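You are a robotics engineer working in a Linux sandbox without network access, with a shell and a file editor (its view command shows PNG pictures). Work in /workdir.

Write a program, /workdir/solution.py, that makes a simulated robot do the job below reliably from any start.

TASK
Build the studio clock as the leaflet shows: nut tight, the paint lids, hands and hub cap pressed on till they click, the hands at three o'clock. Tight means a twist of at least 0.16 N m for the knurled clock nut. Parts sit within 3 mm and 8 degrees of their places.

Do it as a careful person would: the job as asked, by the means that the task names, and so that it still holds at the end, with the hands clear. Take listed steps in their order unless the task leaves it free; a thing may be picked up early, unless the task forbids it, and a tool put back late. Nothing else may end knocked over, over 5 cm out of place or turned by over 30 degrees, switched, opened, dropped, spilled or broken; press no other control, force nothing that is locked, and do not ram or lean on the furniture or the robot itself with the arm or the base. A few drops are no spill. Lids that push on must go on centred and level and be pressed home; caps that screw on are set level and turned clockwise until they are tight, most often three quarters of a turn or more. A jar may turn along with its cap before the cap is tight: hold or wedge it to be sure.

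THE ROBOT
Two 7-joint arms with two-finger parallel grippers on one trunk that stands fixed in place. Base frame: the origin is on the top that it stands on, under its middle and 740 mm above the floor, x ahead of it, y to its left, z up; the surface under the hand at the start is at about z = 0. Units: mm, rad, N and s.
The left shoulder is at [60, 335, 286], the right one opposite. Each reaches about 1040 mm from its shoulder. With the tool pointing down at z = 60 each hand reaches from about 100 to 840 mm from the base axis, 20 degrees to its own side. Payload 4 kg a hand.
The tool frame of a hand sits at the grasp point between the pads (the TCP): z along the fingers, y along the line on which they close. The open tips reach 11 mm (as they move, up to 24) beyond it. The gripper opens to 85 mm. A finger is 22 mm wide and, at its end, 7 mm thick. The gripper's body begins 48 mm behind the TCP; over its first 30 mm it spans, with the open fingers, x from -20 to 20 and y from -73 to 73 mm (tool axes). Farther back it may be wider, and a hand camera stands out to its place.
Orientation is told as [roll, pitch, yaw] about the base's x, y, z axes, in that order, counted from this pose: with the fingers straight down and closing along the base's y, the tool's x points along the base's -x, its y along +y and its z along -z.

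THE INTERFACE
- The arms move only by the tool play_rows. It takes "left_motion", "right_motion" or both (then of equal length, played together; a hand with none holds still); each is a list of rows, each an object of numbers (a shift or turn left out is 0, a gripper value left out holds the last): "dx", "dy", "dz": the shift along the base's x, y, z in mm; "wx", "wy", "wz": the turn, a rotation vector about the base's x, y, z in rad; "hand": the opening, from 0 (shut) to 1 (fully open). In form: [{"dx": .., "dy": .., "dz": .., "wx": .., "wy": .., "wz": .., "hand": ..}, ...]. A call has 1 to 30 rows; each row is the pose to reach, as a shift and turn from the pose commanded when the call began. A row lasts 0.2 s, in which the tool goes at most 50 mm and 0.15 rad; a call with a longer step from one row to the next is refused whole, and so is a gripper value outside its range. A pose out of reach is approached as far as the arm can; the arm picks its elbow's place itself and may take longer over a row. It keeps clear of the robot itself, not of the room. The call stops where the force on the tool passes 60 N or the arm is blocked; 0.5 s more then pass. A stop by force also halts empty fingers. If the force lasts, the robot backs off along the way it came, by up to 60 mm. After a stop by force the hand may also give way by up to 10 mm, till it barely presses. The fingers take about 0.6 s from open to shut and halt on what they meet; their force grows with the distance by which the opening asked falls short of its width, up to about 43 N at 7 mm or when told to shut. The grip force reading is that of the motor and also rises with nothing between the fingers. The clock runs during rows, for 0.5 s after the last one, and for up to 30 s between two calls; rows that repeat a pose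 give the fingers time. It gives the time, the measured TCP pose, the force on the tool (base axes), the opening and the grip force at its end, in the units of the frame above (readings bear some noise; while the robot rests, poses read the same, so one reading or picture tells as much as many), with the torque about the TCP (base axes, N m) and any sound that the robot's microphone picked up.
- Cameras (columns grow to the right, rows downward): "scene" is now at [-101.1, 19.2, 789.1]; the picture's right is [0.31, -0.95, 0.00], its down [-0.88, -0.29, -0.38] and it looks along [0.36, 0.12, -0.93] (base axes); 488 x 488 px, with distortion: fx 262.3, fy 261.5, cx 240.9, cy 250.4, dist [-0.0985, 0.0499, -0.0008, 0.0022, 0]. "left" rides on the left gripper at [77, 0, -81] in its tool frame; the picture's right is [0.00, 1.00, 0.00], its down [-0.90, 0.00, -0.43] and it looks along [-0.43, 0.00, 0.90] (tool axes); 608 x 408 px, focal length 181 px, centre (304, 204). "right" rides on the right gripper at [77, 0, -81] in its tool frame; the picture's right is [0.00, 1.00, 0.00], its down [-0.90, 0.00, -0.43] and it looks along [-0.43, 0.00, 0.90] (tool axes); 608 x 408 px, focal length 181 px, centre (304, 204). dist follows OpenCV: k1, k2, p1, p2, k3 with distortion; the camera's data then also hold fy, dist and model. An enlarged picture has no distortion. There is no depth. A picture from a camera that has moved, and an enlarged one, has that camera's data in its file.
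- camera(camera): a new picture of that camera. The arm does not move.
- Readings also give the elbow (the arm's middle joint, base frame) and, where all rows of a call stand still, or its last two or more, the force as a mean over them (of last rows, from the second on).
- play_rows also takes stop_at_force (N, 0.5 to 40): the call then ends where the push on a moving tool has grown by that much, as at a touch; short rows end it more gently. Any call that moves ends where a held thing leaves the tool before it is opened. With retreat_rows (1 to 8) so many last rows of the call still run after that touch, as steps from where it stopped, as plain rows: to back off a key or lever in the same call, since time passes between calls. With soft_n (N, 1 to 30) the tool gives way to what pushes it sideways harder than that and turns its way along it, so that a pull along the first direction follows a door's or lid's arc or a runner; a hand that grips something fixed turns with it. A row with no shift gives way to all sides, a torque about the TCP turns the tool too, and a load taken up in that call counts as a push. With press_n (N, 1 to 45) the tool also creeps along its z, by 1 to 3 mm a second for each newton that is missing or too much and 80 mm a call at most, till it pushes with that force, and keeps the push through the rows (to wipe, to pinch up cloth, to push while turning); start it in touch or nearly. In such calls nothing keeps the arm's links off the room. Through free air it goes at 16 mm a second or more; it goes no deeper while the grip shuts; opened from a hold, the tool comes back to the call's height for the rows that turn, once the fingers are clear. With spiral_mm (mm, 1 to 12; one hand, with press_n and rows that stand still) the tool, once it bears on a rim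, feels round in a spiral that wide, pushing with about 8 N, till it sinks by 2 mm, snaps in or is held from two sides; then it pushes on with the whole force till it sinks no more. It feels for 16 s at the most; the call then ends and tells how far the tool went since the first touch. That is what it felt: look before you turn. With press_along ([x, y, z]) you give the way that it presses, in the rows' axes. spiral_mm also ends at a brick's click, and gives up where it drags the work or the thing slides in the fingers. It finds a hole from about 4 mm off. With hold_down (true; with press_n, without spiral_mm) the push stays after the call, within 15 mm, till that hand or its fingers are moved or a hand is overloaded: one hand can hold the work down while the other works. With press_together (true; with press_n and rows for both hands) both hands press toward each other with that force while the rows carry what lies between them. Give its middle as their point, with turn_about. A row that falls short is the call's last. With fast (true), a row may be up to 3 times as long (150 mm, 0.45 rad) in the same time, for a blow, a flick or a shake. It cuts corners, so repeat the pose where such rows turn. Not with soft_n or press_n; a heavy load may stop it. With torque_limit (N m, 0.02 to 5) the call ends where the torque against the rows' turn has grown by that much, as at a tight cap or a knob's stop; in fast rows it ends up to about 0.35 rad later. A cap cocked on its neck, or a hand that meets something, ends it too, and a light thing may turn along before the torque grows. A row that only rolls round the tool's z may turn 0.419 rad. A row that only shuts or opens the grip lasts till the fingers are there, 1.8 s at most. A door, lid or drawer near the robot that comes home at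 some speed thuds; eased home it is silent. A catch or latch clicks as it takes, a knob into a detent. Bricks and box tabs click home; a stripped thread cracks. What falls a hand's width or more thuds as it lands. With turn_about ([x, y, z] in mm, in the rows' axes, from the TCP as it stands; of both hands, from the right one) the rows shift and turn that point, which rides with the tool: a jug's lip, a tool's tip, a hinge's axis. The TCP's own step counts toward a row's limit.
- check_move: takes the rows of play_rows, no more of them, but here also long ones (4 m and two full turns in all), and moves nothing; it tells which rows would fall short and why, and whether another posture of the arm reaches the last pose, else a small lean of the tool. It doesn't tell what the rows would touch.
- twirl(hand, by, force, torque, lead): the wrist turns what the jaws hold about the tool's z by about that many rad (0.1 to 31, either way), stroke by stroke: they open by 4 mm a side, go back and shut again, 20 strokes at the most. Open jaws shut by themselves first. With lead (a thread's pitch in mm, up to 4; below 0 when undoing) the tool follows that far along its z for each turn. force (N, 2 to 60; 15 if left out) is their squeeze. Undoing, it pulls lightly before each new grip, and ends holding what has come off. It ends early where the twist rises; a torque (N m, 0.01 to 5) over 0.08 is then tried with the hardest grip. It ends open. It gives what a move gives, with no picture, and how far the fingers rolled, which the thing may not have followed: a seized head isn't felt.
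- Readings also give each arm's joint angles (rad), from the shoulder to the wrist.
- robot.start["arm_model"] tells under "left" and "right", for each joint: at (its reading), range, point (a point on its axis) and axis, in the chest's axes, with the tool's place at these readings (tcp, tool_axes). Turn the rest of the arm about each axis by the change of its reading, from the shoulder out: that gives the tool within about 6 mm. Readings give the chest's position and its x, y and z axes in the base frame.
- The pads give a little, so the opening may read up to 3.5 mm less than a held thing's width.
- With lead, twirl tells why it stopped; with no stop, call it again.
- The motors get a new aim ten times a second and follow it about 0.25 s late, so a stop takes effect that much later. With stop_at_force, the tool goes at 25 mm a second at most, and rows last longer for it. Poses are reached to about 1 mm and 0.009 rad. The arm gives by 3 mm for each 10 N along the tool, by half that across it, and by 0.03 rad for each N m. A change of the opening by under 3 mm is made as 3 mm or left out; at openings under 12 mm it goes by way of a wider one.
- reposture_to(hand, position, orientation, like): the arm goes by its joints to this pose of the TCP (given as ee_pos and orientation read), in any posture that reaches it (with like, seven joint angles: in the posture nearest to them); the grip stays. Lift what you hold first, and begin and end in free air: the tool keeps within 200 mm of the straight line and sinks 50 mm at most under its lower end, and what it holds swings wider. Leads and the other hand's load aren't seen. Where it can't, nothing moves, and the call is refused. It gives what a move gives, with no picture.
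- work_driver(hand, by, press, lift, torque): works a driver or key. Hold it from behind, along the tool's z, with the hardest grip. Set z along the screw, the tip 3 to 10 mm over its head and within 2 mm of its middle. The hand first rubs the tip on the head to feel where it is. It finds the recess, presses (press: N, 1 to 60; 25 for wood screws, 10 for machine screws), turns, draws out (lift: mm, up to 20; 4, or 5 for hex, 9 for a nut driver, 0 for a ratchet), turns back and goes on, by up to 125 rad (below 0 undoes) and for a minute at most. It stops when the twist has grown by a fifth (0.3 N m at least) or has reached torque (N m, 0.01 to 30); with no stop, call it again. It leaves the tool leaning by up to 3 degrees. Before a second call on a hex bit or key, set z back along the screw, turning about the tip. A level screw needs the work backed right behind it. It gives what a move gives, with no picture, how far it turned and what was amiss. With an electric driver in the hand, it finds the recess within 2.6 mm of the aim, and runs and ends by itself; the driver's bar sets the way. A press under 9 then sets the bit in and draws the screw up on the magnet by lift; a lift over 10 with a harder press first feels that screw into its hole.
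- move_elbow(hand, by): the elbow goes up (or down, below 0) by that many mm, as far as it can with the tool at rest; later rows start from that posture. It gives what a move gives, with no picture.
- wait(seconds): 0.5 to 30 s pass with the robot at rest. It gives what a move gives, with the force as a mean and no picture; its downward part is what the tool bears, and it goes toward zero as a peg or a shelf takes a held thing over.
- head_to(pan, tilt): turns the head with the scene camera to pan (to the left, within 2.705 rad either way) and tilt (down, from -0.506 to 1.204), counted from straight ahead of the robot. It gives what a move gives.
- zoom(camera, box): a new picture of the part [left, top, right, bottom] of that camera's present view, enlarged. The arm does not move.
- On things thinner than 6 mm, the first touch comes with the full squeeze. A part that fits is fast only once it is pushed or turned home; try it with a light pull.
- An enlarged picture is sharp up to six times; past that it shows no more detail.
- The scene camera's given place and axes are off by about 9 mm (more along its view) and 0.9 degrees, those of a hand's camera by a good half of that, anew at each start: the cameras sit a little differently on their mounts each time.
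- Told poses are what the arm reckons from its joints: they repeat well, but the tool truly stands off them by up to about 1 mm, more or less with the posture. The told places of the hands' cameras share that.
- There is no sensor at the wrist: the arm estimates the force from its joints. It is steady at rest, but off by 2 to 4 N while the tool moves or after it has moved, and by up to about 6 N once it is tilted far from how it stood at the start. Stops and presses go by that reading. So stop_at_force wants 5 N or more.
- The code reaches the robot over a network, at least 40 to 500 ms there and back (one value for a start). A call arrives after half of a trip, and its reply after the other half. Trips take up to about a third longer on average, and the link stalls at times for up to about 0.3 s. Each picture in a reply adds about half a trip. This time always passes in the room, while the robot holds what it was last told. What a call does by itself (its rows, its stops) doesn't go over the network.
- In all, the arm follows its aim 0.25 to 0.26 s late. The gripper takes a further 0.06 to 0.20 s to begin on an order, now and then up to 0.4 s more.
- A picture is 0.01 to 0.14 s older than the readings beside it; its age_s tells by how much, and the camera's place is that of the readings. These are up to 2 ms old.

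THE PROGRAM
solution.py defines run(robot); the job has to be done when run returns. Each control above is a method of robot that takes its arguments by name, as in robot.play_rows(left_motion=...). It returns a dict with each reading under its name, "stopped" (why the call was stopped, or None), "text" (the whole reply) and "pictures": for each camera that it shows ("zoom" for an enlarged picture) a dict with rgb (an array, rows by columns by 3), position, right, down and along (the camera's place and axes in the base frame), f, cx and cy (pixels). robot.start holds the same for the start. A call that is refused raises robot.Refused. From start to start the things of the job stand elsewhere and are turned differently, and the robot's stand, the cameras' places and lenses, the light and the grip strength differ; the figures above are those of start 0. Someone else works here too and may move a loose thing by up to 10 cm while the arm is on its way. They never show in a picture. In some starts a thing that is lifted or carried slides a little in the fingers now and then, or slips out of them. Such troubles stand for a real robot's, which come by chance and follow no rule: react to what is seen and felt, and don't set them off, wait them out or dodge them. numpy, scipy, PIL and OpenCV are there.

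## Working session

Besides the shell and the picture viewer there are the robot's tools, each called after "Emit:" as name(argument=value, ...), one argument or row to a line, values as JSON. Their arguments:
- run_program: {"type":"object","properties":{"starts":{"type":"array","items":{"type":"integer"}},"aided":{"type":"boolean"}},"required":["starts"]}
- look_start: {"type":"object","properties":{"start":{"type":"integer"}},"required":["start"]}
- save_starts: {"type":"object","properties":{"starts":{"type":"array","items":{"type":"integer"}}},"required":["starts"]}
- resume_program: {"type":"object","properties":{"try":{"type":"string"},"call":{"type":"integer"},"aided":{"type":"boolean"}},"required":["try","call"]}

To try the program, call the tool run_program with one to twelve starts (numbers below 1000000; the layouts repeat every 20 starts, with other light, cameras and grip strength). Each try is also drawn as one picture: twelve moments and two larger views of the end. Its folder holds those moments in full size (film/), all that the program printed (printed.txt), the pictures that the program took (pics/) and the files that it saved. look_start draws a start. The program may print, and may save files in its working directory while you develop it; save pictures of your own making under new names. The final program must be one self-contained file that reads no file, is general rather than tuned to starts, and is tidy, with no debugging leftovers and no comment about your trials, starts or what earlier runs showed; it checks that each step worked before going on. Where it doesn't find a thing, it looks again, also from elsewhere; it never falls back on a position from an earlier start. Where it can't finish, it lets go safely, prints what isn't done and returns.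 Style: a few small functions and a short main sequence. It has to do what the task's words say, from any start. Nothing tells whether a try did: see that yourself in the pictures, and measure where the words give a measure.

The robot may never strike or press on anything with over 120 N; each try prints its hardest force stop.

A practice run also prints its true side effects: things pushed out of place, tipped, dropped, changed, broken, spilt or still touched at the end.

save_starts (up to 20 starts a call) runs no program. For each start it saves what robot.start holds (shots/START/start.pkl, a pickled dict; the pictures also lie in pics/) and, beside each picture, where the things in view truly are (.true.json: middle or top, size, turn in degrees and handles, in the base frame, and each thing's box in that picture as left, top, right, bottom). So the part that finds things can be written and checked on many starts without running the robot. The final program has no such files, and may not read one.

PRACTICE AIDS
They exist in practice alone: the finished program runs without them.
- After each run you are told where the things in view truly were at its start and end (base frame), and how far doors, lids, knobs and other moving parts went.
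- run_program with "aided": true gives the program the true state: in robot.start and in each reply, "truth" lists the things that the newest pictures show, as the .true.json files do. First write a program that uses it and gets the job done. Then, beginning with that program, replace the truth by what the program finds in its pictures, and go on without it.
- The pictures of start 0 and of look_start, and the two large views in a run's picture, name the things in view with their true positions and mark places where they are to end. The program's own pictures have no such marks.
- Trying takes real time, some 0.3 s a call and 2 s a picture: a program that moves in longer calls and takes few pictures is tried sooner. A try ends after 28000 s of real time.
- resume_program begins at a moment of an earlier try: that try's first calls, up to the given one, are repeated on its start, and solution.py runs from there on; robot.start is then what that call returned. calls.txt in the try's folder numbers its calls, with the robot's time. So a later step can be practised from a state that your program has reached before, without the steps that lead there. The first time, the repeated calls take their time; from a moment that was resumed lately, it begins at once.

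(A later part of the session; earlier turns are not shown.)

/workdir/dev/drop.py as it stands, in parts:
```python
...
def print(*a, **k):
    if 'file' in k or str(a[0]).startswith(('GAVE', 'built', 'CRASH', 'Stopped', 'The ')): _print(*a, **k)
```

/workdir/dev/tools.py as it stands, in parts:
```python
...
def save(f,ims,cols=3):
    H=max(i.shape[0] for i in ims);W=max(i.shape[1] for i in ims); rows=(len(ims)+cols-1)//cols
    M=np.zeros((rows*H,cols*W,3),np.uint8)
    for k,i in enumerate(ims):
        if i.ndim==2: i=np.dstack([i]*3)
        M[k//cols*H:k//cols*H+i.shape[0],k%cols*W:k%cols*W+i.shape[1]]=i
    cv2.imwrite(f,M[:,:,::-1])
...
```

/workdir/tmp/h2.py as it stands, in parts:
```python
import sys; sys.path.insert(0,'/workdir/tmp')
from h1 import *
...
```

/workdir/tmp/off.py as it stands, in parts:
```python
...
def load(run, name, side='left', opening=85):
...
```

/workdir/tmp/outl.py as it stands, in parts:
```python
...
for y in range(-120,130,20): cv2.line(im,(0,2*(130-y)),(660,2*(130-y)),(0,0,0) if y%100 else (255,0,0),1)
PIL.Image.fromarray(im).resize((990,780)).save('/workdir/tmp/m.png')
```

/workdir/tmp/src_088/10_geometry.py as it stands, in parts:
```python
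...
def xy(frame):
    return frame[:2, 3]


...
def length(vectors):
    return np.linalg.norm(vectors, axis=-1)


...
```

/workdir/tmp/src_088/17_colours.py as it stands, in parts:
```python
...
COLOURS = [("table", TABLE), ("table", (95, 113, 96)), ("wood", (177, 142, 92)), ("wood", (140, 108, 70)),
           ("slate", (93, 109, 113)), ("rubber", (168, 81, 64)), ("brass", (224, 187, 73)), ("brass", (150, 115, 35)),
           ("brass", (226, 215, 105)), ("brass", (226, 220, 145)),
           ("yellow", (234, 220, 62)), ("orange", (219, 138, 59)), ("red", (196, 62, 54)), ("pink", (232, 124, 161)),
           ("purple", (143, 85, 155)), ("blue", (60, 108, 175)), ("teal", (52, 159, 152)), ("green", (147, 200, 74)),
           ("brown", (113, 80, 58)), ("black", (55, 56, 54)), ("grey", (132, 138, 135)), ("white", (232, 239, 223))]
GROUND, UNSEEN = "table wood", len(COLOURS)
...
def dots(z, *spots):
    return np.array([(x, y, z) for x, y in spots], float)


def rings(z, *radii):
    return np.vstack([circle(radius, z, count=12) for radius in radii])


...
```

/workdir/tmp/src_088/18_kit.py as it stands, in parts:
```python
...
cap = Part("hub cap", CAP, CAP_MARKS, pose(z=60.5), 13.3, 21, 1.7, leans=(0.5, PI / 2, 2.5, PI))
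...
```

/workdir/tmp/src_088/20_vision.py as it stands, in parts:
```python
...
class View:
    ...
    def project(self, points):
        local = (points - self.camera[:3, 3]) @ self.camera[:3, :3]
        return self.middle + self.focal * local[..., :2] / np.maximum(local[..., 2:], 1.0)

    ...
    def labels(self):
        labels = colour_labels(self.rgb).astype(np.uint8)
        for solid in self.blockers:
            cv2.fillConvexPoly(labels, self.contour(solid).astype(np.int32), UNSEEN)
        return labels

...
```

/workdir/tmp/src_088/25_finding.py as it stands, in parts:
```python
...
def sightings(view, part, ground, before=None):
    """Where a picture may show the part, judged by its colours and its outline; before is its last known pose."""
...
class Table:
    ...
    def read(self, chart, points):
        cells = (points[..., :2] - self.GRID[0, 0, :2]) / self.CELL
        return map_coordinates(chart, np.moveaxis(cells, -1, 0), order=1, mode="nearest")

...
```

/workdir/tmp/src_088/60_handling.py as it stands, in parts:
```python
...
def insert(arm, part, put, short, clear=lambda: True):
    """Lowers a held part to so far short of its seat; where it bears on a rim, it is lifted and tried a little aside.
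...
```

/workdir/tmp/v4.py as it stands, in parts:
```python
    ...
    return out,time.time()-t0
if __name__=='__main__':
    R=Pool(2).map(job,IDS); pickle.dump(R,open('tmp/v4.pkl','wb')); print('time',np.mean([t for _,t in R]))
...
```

```bash
cd /workdir && awk '/mount brown/{f=1} /mount hour/{f=0} f' runs/077_start153/log.txt | grep -E "choose|calib" | cut -c1-140; grep -h "calibrate right" runs/0[5-8]*_start{73,93,113,133,153}/log.txt 2>/dev/null; echo; grep -h "^ *survey .*wall" runs/088_start165/log.txt | grep -o "hub [0-9.]*\[[^]]*\]"; for d in 077_start125 063_start105 060_start85; do echo $d; grep -h "^ *survey .*wall" runs/$d/log.txt | grep -o "hub [0-9.]*\[[^]]*\]";  awk '/mount hub/{f=1} f' runs/$d/log.txt | grep -E "refind" | head -2; done; for d in runs/088_* runs/077_*; do grep -h "^ *survey .*wall" $d/log.txt | head -1| grep -o "hub [0-9.]*"; done | tr '\n' ' '; cat src/17_colours.py; cat tmp/off.py; ls runs/088_start165/pics | head -40 | tr '\n' ' '
```

```text
   choose 2.0 right [157.82 312.09 9.25 -3.4 -0.2 ] [310. 209.63 9. -1.57 -0.2 ] final False 
   choose 6.1 right [156.43 309.63 9.09 -3.4 -0.2 ] [310. 209.63 9. -1.57 -0.2 ] final False 
   choose 4.5 left [310.14 210.43 9.  2.35 0. ] [222.89 562.68 33.44 3.35 0. ] final True 
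   choose 0.1 left [309.49 211.27 9.47 1.31 0. ] [222.89 562.68 33.44 3.35 0. ] final True 
    calibrate right purple lid #497 t791
    calibrate right purple lid #594 t1032
    calibrate right purple lid #594 t990
    calibrate right purple lid #487 t780
   calibrate right purple lid #495 t1040

hub 0.54[374. 583.]
hub 0.48[168. 181.]
hub 0.53[244. 270.]
077_start125
hub 0.47[514. 72.]
   refind True 0.50 [512.82 68.97 0.  0.  0. ]
   refind True 0.94 [ 311.53 -267.54 2.62 105.47 0. ]
063_start105
hub 0.47[515. 65.]
    refind True 0.50 [513.91 68.46 0.  0.  0. ]
    refind True 0.70 [513.24 66.75 0.  0.  0. ]
060_start85
hub 0.47[516. 69.]
hub 0.43[516. 68.]
    refind True 0.58 [514.96 68.72 0.  0.  0. ]
    refind True 0.92 [ 311.54 -269.32 2.8 150.84 0. ]
hub 0.64 hub 0.68 hub 0.62 hub 0.68 hub 0.68 hub 0.54 hub 0.68 hub 0.60 hub 0.68 hub 0.62 hub 0.64 hub 0.66 hub 0.47 hub 0.70 hub 0.60 hub 0.66 hub 0.64 hub 0.66 hub 0.62 hub 0.68 hub 0.68 hub 0.66 hub 0.60 hub 0.69 # ---------------------------------------------------------------- colours

# As they show once a picture is balanced so that the table has its colour.
TABLE = (150, 175, 150)
COLOURS = [("table", TABLE), ("table", (95, 113, 96)), ("wood", (177, 142, 92)), ("wood", (140, 108, 70)),
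           ("slate", (93, 109, 113)), ("rubber", (168, 81, 64)), ("brass", (224, 187, 73)), ("brass", (150, 115, 35)),
           ("brass", (226, 215, 105)), ("brass", (226, 220, 145)),
           ("yellow", (234, 220, 62)), ("orange", (219, 138, 59)), ("red", (196, 62, 54)), ("pink", (232, 124, 161)),
           ("purple", (143, 85, 155)), ("blue", (60, 108, 175)), ("teal", (52, 159, 152)), ("green", (147, 200, 74)),
           ("brown", (113, 80, 58)), ("black", (55, 56, 54)), ("grey", (132, 138, 135)), ("white", (232, 239, 223))]
GROUND, UNSEEN = "table wood", len(COLOURS)


def among(colours):
    """For each of the known colours, whether it is one of these; a half for what is out of sight."""
    return np.array([name in colours.split() for name, _ in COLOURS] + [0.5])


def hue_and_tone(rgb):
    red, green, blue = np.moveaxis(np.log(np.asarray(rgb, np.float32) + 20), -1, 0)
    return np.stack([red - green, blue - green, 0.1 * (red + green + blue)], -1)


def colour_labels(rgb):
    """For each pixel, the number of the nearest of the known colours."""
    rgb = cv2.GaussianBlur(rgb, (0, 0), 0.8)
    red, blue, tone = np.moveaxis(hue_and_tone(rgb), -1, 0)
    greenish = (abs(red + blue + 0.26) < 0.13) & (abs(red - blue) < 0.22) & (tone > 1.35)
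    table = np.median(rgb[greenish], 0) if greenish.mean() > 0.02 else TABLE
    known = hue_and_tone([colour for _, colour in COLOURS])
    return np.argmax(hue_and_tone(rgb * np.divide(TABLE, table)) @ known.T - np.sum(known ** 2, 1) / 2, -1)


def dots(z, *spots):
    return np.array([(x, y, z) for x, y in spots], float)


def rings(z, *radii):
    return np.vstack([circle(radius, z, count=12) for radius in radii])


# Marks tell a thing by the colours at points of it; the first point is the one to search for.
def lid_marks(colour):
    return [(colour, rings(17, 0, 4, 7.5)), (GROUND, rings(8.5, 17, 19)), (GROUND, rings(8.5, 23, 27))]


def hand_marks(tip, reach):
    return [(tip, box((reach - 7, reach - 9, reach - 5), [0], [4])), ("black", box(range(-10, reach - 26, 4), [0], [5])),
            ("black grey", rings(7, 4.5)), (GROUND, box((-16, 15, 25, 35), (-7.5, 7.5), [2]))]


BACK_MARKS = [("slate", dots(20, (0, -70))), ("slate", rings(20, 70, 90)), (GROUND, rings(10, 120))]
MOVEMENT_MARKS = [("black", box((18, -18, -22, 22), (-20, -10, 10, 20), [16])),
                  ("black grey slate", box((-6, 6), (30, 34), [15])),
                  (GROUND, dots(10, (-23, 37), (23, 37), (-18, 40), (18, 40))), (GROUND, rings(8, 50))]
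PALETTE_MARKS = [("wood", dots(8, (-52, 0))), ("wood", rings(8, 30, 100)), ("wood", box((-115, -165), (-15, 0, 15), [8])),
                 ("table", dots(8, (-140, 12), (-195, 0), (-140, 92), (-150, -85), (122, 0), (0, 125), (0, -125)))]
GASKET_MARKS = [("rubber red", rings(2, 8, 10.5)), ("wood brown black", rings(2, 1.5)), (GROUND + " brown", rings(0, 17))]
WASHER_MARKS = [("brass yellow", rings(1, 7.5, 8.5)), ("wood brown black", rings(1, 1.5)), (GROUND + " brown", rings(0, 15))]
NUT_MARKS = [("white grey", rings(10, 7.5, 8.5)), ("black brown slate wood", rings(10, 1.5)), (GROUND, rings(5, 19))]
CAP_MARKS = [("brass", dots(7, (0, 0))), ("brass yellow white", rings(7, 2, 4.5)),
             (GROUND, rings(5, 10.5, 12)), (GROUND, rings(5, 15, 18))]


import sys, json, pickle, glob, numpy as np, PIL.Image
src = ''.join(open(f).read() for f in sorted(glob.glob('/workdir/src/*.py')))
import types; S = types.ModuleType('S'); sys.modules['S'] = S; exec(src, S.__dict__); globals().update({k: v for k, v in S.__dict__.items() if not k.startswith('__')})
np.set_printoptions(precision=2, suppress=True, linewidth=200)
def load(run, name, side='left', opening=85):
    j = json.load(open(f'/workdir/runs/{run}/pics/{name}.json')); j['rgb'] = np.array(PIL.Image.open(f'/workdir/runs/{run}/pics/{name}.png').convert('RGB'))
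    D = pickle.load(open(sorted(glob.glob(f'/workdir/runs/{run}/state*.pkl'), key=lambda s: int(s.split('state')[-1][:-4]))[-1], 'rb'))
    v = View(j, D['arms'][side != 'left']['mount'])
    cam = np.eye(4); cam[:3, :3] = Rotation.from_matrix(LENS_AXES.T).as_matrix(); cam[:3, 3] = LENS
    if 'zoom' not in name:
        now = v.told @ np.linalg.inv(cam); v.blockers = [apply(now, s) for s in (PALM, finger(opening, 1), finger(opening, -1))]
    return v
000_left.json 000_left.png 000_right.json 000_right.png 000_scene.json 000_scene.png 011_zoom.json 011_zoom.png 014_zoom.json 014_zoom.png 016_zoom.json 016_zoom.png 019_zoom.json 019_zoom.png 021_zoom.json 021_zoom.png 032_zoom.json 032_zoom.png 034_zoom.json 034_zoom.png 037_zoom.json 037_zoom.png 039_zoom.json 039_zoom.png 042_zoom.json 042_zoom.png 049_left.json 049_left.png 050_zoom.json 050_zoom.png 051_zoom.json 051_zoom.png 052_zoom.json 052_zoom.png 053_zoom.json 053_zoom.png 056_left.json 056_left.png 057_zoom.json 057_zoom.png 
```

```bash
cd /workdir && cat > tmp/c1.py <<'EOF'
import sys; sys.path.insert(0,'/workdir/tmp')
from off import *
import os
def survey_views(run):
    """all survey tiles of a run: groups of wide + 4 zooms"""
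    names=sorted(os.path.basename(f)[:-5] for f in glob.glob(f'/workdir/runs/{run}/pics/*.json')); names.sort(key=lambda n:int(n.split('_')[0])); out=[]
    for i,n in enumerate(names):
        if n.split('_')[1] in('left','right') and n[:3]!='000' and [int(m.split('_')[0])-int(n.split('_')[0]) for m in names[i+1:i+5]]==[1,2,3,4]:
            out+= [(m,load(run,m,n.split('_')[1])) for m in names[i+1:i+5]]
    return out
PAL=np.array([c for _,c in COLOURS]+[(0,0,0)],np.uint8)
def crop(v,p,h=24,k=4):
    x,y=v.project(np.array(p,float)).round().astype(int)
    if not(h<x<608-h and h<y<408-h): return None
    a=np.vstack([v.rgb[y-h:y+h,x-h:x+h].astype(np.uint8),PAL[v.labels[y-h:y+h,x-h:x+h]]]); return cv2.resize(a,None,fx=k,fy=k,interpolation=0)
if __name__=='__main__':
    ims=[]
    for n,v in survey_views('088_start165')[:24]:
        S_=sightings(v,cap,0); print(n,[(round(s.score,2),xy(s.frame).round().tolist()) for s in S_ if s.score>.3])
        for p in [(515,69,5),(374,583,5),(168,181,5)]:
            c=crop(v,p)
            if c is not None and (p[0]==515 or any(length(xy(s.frame)-p[:2])<9 for s in S_)): cv2.putText(c,n[:3]+' '+str(p[0]),(2,14),0,.5,(255,0,0)); ims.append(c)
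    ims=ims[:14]; ims+=[ims[0]*0]*(-len(ims)%7)
    PIL.Image.fromarray(np.vstack([np.hstack(ims[i:i+7]) for i in range(0,len(ims),7)])).save('/workdir/tmp/m.png')
EOF
python3 tmp/c1.py | sed 's/np.float64//g'
```

```text
050_zoom [((0.34), [270.0, 458.0]), ((0.33), [233.0, 464.0]), ((0.34), [243.0, 495.0])]
051_zoom []
052_zoom [((0.4), [399.0, 466.0]), ((0.42), [242.0, 495.0]), ((0.37), [232.0, 462.0])]
053_zoom [((0.54), [374.0, 583.0]), ((0.42), [337.0, 594.0]), ((0.41), [295.0, 611.0])]
057_zoom [((0.35), [302.0, 23.0]), ((0.31), [273.0, 37.0])]
058_zoom []
059_zoom [((0.45), [515.0, 69.0]), ((0.39), [301.0, 24.0]), ((0.32), [275.0, 41.0])]
060_zoom []
065_zoom [((0.31), [348.0, -388.0]), ((0.31), [283.0, -447.0])]
066_zoom []
067_zoom [((0.32), [345.0, -389.0]), ((0.32), [283.0, -448.0])]
068_zoom []
901_zoom [((0.46), [268.0, 518.0]), ((0.45), [313.0, 564.0]), ((0.41), [262.0, 497.0])]
902_zoom [((0.43), [305.0, 570.0]), ((0.42), [264.0, 491.0]), ((0.41), [268.0, 519.0])]
903_zoom [((0.46), [268.0, 519.0]), ((0.45), [305.0, 569.0]), ((0.4), [264.0, 492.0])]
904_zoom [((0.45), [306.0, 570.0]), ((0.42), [263.0, 496.0]), ((0.39), [604.0, 752.0])]
907_zoom [((0.45), [169.0, 180.0]), ((0.36), [382.0, 30.0]), ((0.34), [224.0, 59.0])]
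908_zoom [((0.48), [168.0, 181.0]), ((0.38), [381.0, 193.0]), ((0.42), [250.0, 215.0])]
909_zoom [((0.45), [515.0, 69.0]), ((0.39), [302.0, 23.0])]
910_zoom []
914_zoom []
915_zoom []
916_zoom []
917_zoom []
```

View /workdir/tmp/m.png

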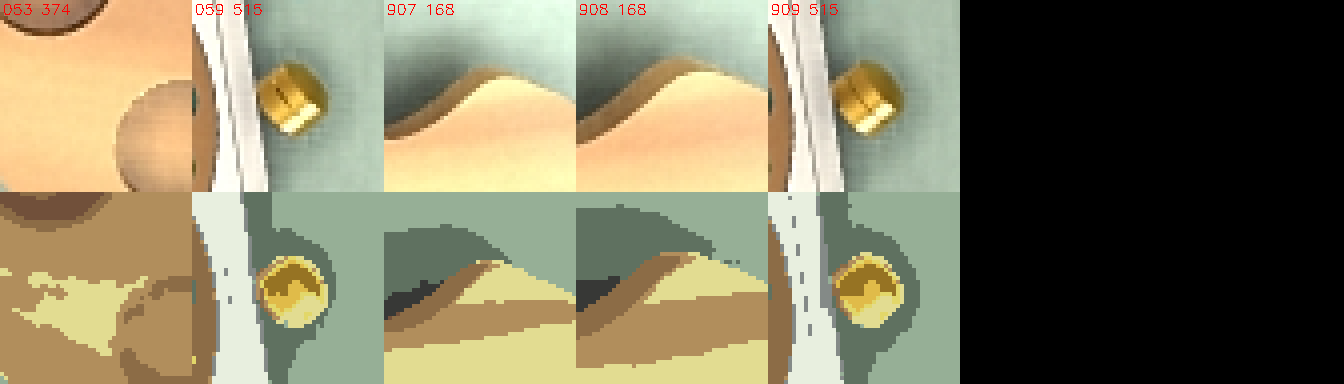

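```bash
cd /workdir && for d in runs/*; do n=$(ls $d/pics 2>/dev/null | wc -l); [ $n -gt 60 ] && [ -n "$(ls $d/state*.pkl 2>/dev/null)" ] && echo -n "$(basename $d) "; done > tmp/have.txt; cat tmp/have.txt; echo; cat > tmp/c2.py <<'EOF'
import sys; sys.path.insert(0,'/workdir/tmp')
from c1 import *
import re
S.COLOURS[9]=('gleam',S.COLOURS[9][1])
out=[(GROUND, rings(5, 10.5, 12)), (GROUND, rings(5, 15, 18))]; outg=[(GROUND+' gleam',p) for _,p in out]
V={'old':[("brass gleam", dots(7, (0, 0))), ("brass gleam yellow white", rings(7, 2, 4.5)),*out],
   'a':[("brass gleam", dots(7, (0, 0))), ("brass gleam yellow white", rings(7, 2)),("brass yellow", rings(7, 4.5)),*out],
   'b':[("brass gleam", dots(7, (0, 0))), ("brass gleam yellow white", rings(7, 2)),("brass yellow", rings(7, 4.5)),*outg],
   'c':[("brass gleam yellow white", dots(7, (0, 0))), ("brass gleam yellow white", rings(7, 2)),("brass yellow", rings(7, 4.5)),*outg]}
for run in [r for r in open('/workdir/tmp/have.txt').read().split() if r[:3] in ('087','088')]:
    vs=survey_views(run)[:12]; line=run
    for k,m in V.items():
        cap.marks=m; F=sorted([s for n,v in vs for s in sightings(v,cap,0)],key=lambda s:-s.score); 
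        if k=='old': t=xy(F[0].frame) if '165' not in run else np.array([515,69])
        line+=f" | {k} {max([s.score for s in F if length(xy(s.frame)-t)<14],default=0):.2f} {max([s.score for s in F if length(xy(s.frame)-t)>14],default=0):.2f}"
    print(line,flush=True)
EOF
time python3 tmp/c2.py
```

```text
087_start113 087_start127 087_start129 087_start139 087_start155 087_start156 088_start154 088_start157 088_start159 088_start160 088_start163 088_start165 088_start167 088_start169 088_start173 088_start175 088_start176 088_start178 
087_start113 | old 0.62 0.35 | a 0.60 0.26 | b 0.60 0.41 | c 0.60 0.41
087_start127 | old 0.64 0.40 | a 0.64 0.27 | b 0.64 0.39 | c 0.64 0.39
087_start129 | old 0.60 0.42 | a 0.60 0.32 | b 0.60 0.32 | c 0.60 0.32
087_start139 | old 0.62 0.51 | a 0.57 0.29 | b 0.57 0.34 | c 0.57 0.35
087_start155 | old 0.62 0.40 | a 0.60 0.36 | b 0.60 0.36 | c 0.60 0.36
087_start156 | old 0.64 0.42 | a 0.59 0.29 | b 0.59 0.29 | c 0.59 0.29
088_start154 | old 0.64 0.38 | a 0.66 0.32 | b 0.66 0.40 | c 0.66 0.40
088_start157 | old 0.68 0.40 | a 0.68 0.32 | b 0.68 0.38 | c 0.68 0.38
088_start159 | old 0.62 0.39 | a 0.59 0.32 | b 0.62 0.32 | c 0.62 0.32
088_start160 | old 0.68 0.36 | a 0.68 0.34 | b 0.68 0.34 | c 0.68 0.34
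088_start163 | old 0.64 0.44 | a 0.64 0.30 | b 0.64 0.32 | c 0.64 0.34
088_start165 | old 0.45 0.54 | a 0.36 0.31 | b 0.36 0.41 | c 0.36 0.41
088_start167 | old 0.68 0.39 | a 0.66 0.36 | b 0.66 0.36 | c 0.66 0.36
088_start169 | old 0.60 0.50 | a 0.60 0.35 | b 0.60 0.35 | c 0.60 0.35
088_start173 | old 0.68 0.42 | a 0.64 0.28 | b 0.64 0.44 | c 0.64 0.44
088_start175 | old 0.62 0.53 | a 0.62 0.36 | b 0.62 0.45 | c 0.62 0.45
088_start176 | old 0.64 0.40 | a 0.64 0.34 | b 0.64 0.47 | c 0.64 0.47
088_start178 | old 0.66 0.39 | a 0.66 0.30 | b 0.66 0.38 | c 0.66 0.38
real	1m26.377s
user	1m23.427s
sys	0m2.877s
```

```bash
cd /workdir && awk '/mount red/{f=1} f' runs/088_start169/log.txt | sed -E 's/^ *//; s/hand would fall short: row [0-9, ]+//; s/; another posture.*//; s/ q\[.*//; s/; the commanded.*//' | grep -v -E "^swing|seek_clock|sight_clock|find_clock|^survey|stance_over|loc offset|^sits|^crossing|^bring|^recover|^look_for|^grip 3" | cut -c1-150 | head -80
```

```text
mount red lid #369 t724
choose 0.0 left [ 367.01 -219.81 9.47 2.36 0. ] [373.87 283.41 33.35 2.74 0. ] final True 
refind True 0.81 [ 366.35 -220.1  0.92 0.  0. ]
choose 0.0 left [ 366.35 -220.1  9.92 2.36 0. ] [373.87 283.41 33.35 2.74 0. ] final True 
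take red lid #374 t732
lower -0.3 [ 365.81 -220.05 41.62 2.35 -0.01] F[-1.7 -1.5 -1.2] o35.6 
loc measure v109 s0.88 [ 366.95 -220.79 0.58 0.  0. ] d [ 0.6 -0.7 -0.35] 0.0
lower -0.5 [ 366.41 -219.45 7.42 2.35 -0.01] F[-0.6 -0.6 0. ] o35.6 
grip 0 -> [ 366.51 -219.55 7.82 2.35 -0.01] F[-0.4 -0.4 0.1] o23.6 
grip 0 -> [ 366.41 -219.55 7.82 2.35 -0.01] F[-0.3 -0.6 0.3] o23.6 
hover left red lid #381 t747
move stopped in row [ 330.03 -212.53 90.06 2.36 -0. ] F[-1.4 -0.8 0.9] o0.0 stopped in row 5 (left hand): the held thing left the tool
!! TROUBLE the left arm was stopped: stopped in row 5 (left hand): the held thing left the tool
choose 0.1 right [ 336.83 -238.8  8.63 -2.09 0. ] [373.89 283.38 33.33 -1.71 0. ] final True 
refind True 0.67 [ 338.68 -235.54 0.06 0.  0. ]
choose 0.1 right [ 338.68 -235.54 9.06 -1.83 0. ] [373.89 283.38 33.33 -1.71 0. ] final True 
take red lid #422 t826
lower -0.4 [ 338.71 -235.38 40.68 -1.83 0. ] F[ 0.7 -1.1 1.8] o34.7 
loc measure v114 s0.25 [ 338.26 -239.13 1.3  0.  0. ] d [-0.42 -3.59 1.24] 0.0
tumbled v115 v116 0.93 [ 339.01 -234.23 20.36] axis [-0.1 -0.51 -0.86]
choose_righting 2.8 right [ 338.79 -235.29 0.73 -1.77 0.8 ] [ 429.06 -241.62 3.84 -2.09 -0.6 ]
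lower 7.4 [ 338.47 -234.55 8.14 -1.77 0.81] F[ 1. -1.7 0.5] o34.7 stopped in row 3 (right hand): touch
!! TROUBLE the fingers found no room beside the red lid
choose 0.0 right [ 338.68 -235.54 9.06 -2.62 0. ] [373.89 283.38 33.33 -1.71 0. ] final True 
refind True 0.70 [ 338.71 -235.96 0.71 0.  0. ]
choose 0.1 right [ 338.71 -235.96 9.71 -1.83 0. ] [373.89 283.38 33.33 -1.71 0. ] final True 
take red lid #438 t868
lower 0.6 [ 338.38 -236.07 42.28 -1.83 -0. ] F[ 0.5 -1.1 0.1] o34.7 
loc measure v117 s0.28 [ 337.01 -239.99 -0.22 0.  0. ] d [-1.7 -4.03 -0.93] 0.0
tumbled v118 v119 0.93 [ 339.03 -234.61 19.76] axis [-0.1 -0.5 -0.86]
choose_righting 3.6 right [ 338.95 -235.04 0.6 -4.9 -0.6 ] [ 430. -237.05 1.34 -1.57 0.8 ]
lower 0.6 [ 338.3 -235.26 1.18 -4.9 -0.6 ] F[ 0.6 -1.1 0.4] o34.7 
grip 0 -> [ 338.3 -235.26 1.08 -4.9 -0.6 ] F[ 0.7 -1.1 0.4] o23.6 
grip 0 -> [ 338.3 -235.26 1.08 -4.9 -0.6 ] F[ 0.7 -1.1 0.5] o23.6 
set_down right red lid #448 t902
lower 0.7 [ 429.75 -236.87 1.  -1.57 0.8 ] F[-0.1 -1.9 3. ] o23.6 
choose 0.4 right [ 429.75 -239.41 9.  -2.94 0. ] [373.89 283.38 33.33 -1.71 0. ] final True 
refind True 0.61 [ 431.37 -232.84 0. 176.53 0. ]
choose 0.0 right [ 431.37 -232.84 9.  -2.94 0. ] [373.89 283.38 33.33 -1.71 0. ] final True 
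take red lid #459 t925
lower -0.4 [ 431.07 -233.18 40.58 -2.94 -0. ] F[-0.1 -2.3 0.4] o34.7 
loc measure v120 s0.21 [ 431.31 -234.09 -2.28 176.53 0. ] d [-0.06 -1.26 -2.28] 0.0
tumbled v121 v122 0.76 [ 432.99 -242.52 10.95] axis [-0.01 1. -0. ]
choose_righting 1.7 left [ 432.89 -232.  0.6  1.58 0.8 ] [128.81 -12.95 5.78 2.09 -0.6 ]
lower -0.0 [ 433.17 -232.38 0.57 1.58 0.8 ] F[-3.5 -0.2 0.6] o34.7 
grip 0 -> [ 433.27 -232.38 0.67 1.58 0.8 ] F[-3.4 -0.1 0.6] o23.2 
grip 0 -> [ 433.27 -232.38 0.67 1.58 0.8 ] F[-3.3 -0.3 0.6] o23.2 
set_down left red lid #473 t973
move stopped in row [128.57 -12.31 28.8 2.1 -0.6 ] F[-0.7 -1. 0.6] o0.0 heard: thud | stopped in row 21 (left hand): the held thing left the tool
!! TROUBLE the left arm was stopped: stopped in row 21 (left hand): the held thing left the tool
choose 0.2 right [173.52 -96.05 9.46 -2.62 0. ] [374.04 283.33 33.31 -1.71 0. ] final True 
refind True 0.52 [175.53 -96.22 1.22 0.  0. ]
choose 0.1 right [175.53 -96.22 10.22 -2.62 0. ] [374.04 283.33 33.31 -1.71 0. ] final True 
take red lid #513 t1054
lower 0.3 [175.24 -95.78 42.48 -2.62 0. ] F[-1.5 -2. 0. ] o34.7 
loc measure v127 s0.19 [175.61 -95.24 3.36 0.  0. ] d [0.08 0.98 2.14] 0.0
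tumbled v128 v129 0.88 [176.49 -98.44 19.54] axis [-0.15 0.46 -0.88]
choose_righting 6.2 right [174.79 -93.37 0.6 -1.25 -0.6 ] [ 400. -236.56 6.36 -1.57 0.8 ]
lower 12.9 [175.05 -93.25 13.48 -1.25 -0.6 ] F[-1.4 -1.5 2.3] o34.7 stopped in row 3 (right hand): touch
!! TROUBLE the fingers found no room beside the red lid
choose 0.1 right [175.53 -96.22 10.22 -2.62 0. ] [374.04 283.33 33.31 -1.71 0. ] final True 
refind True 0.59 [175.27 -96.26 0.  0.  0. ]
choose 0.1 right [175.27 -96.26 9. -2.62 0. ] [374.04 283.33 33.31 -1.71 0. ] final True 
take red lid #530 t1102
lower -0.8 [175.42 -96.34 40.2 -2.62 0. ] F[ 0.1 -2.2 0.4] o35.3 
loc measure v130 s0.21 [173.9 -96.34 0.67 0.  0. ] d [-1.38 -0.08 0.67] 0.0
tumbled v131 v132 0.88 [176.59 -98.42 19.82] axis [-0.15 0.46 -0.88]
choose_righting 6.8 right [176.54 -98.28 0.6 -1.25 -0.6 ] [ 400. -237.19 1.2 -1.57 0.8 ]
lower 14.6 [176.74 -98.12 15.18 -1.24 -0.6 ] F[ 0.5 -0.8 1.1] o35.3 stopped in row 3 (right hand): touch
!! TROUBLE the fingers found no room beside the red lid
choose 0.1 right [175.27 -96.26 9. -2.62 0. ] [374.04 283.33 33.31 -1.71 0. ] final True 
refind True 0.60 [175.22 -96.85 0.  0.  0. ]
choose 0.1 right [175.22 -96.85 9. -2.62 0. ] [374.04 283.33 33.31 -1.71 0. ] final True 
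take red lid #546 t1149
lower 0.1 [174.68 -97.07 41.08 -2.61 -0. ] F[ 0.5 -1.2 1.7] o35.3 
loc measure v133 s0.19 [173.16 -96.87 -0.36 0.  0. ] d [-2.06 -0.02 -0.36] 0.0
tumbled v134 v135 0.86 [176.55 -98.61 19.84] axis [-0.15 0.46 -0.88]
choose_righting 6.2 right [174.91 -93.74 0.6 -1.25 -0.6 ] [ 400. -236.31 6.11 -1.57 0.8 ]
lower 5.1 [174.82 -92.15 5.69 -1.24 -0.6 ] F[ 0.4 -1.1 3.3] o35.3 stopped in row 3 (right hand): touch
!! TROUBLE the fingers found no room beside the red lid
```

```bash
cd /workdir && ls && wc -l src/*.py
```

```text
build.sh
dev
lg.sh
log.txt
pics
rs.sh
runs
shots
solution.py
src
start0
tmp
tr.sh
  115 src/10_geometry.py
   42 src/15_parts.py
   64 src/17_colours.py
   69 src/18_kit.py
  233 src/20_vision.py
  131 src/25_finding.py
  268 src/30_arm.py
  212 src/40_bench.py
  225 src/50_planning.py
  204 src/60_handling.py
  338 src/70_fitting.py
 1901 total
```

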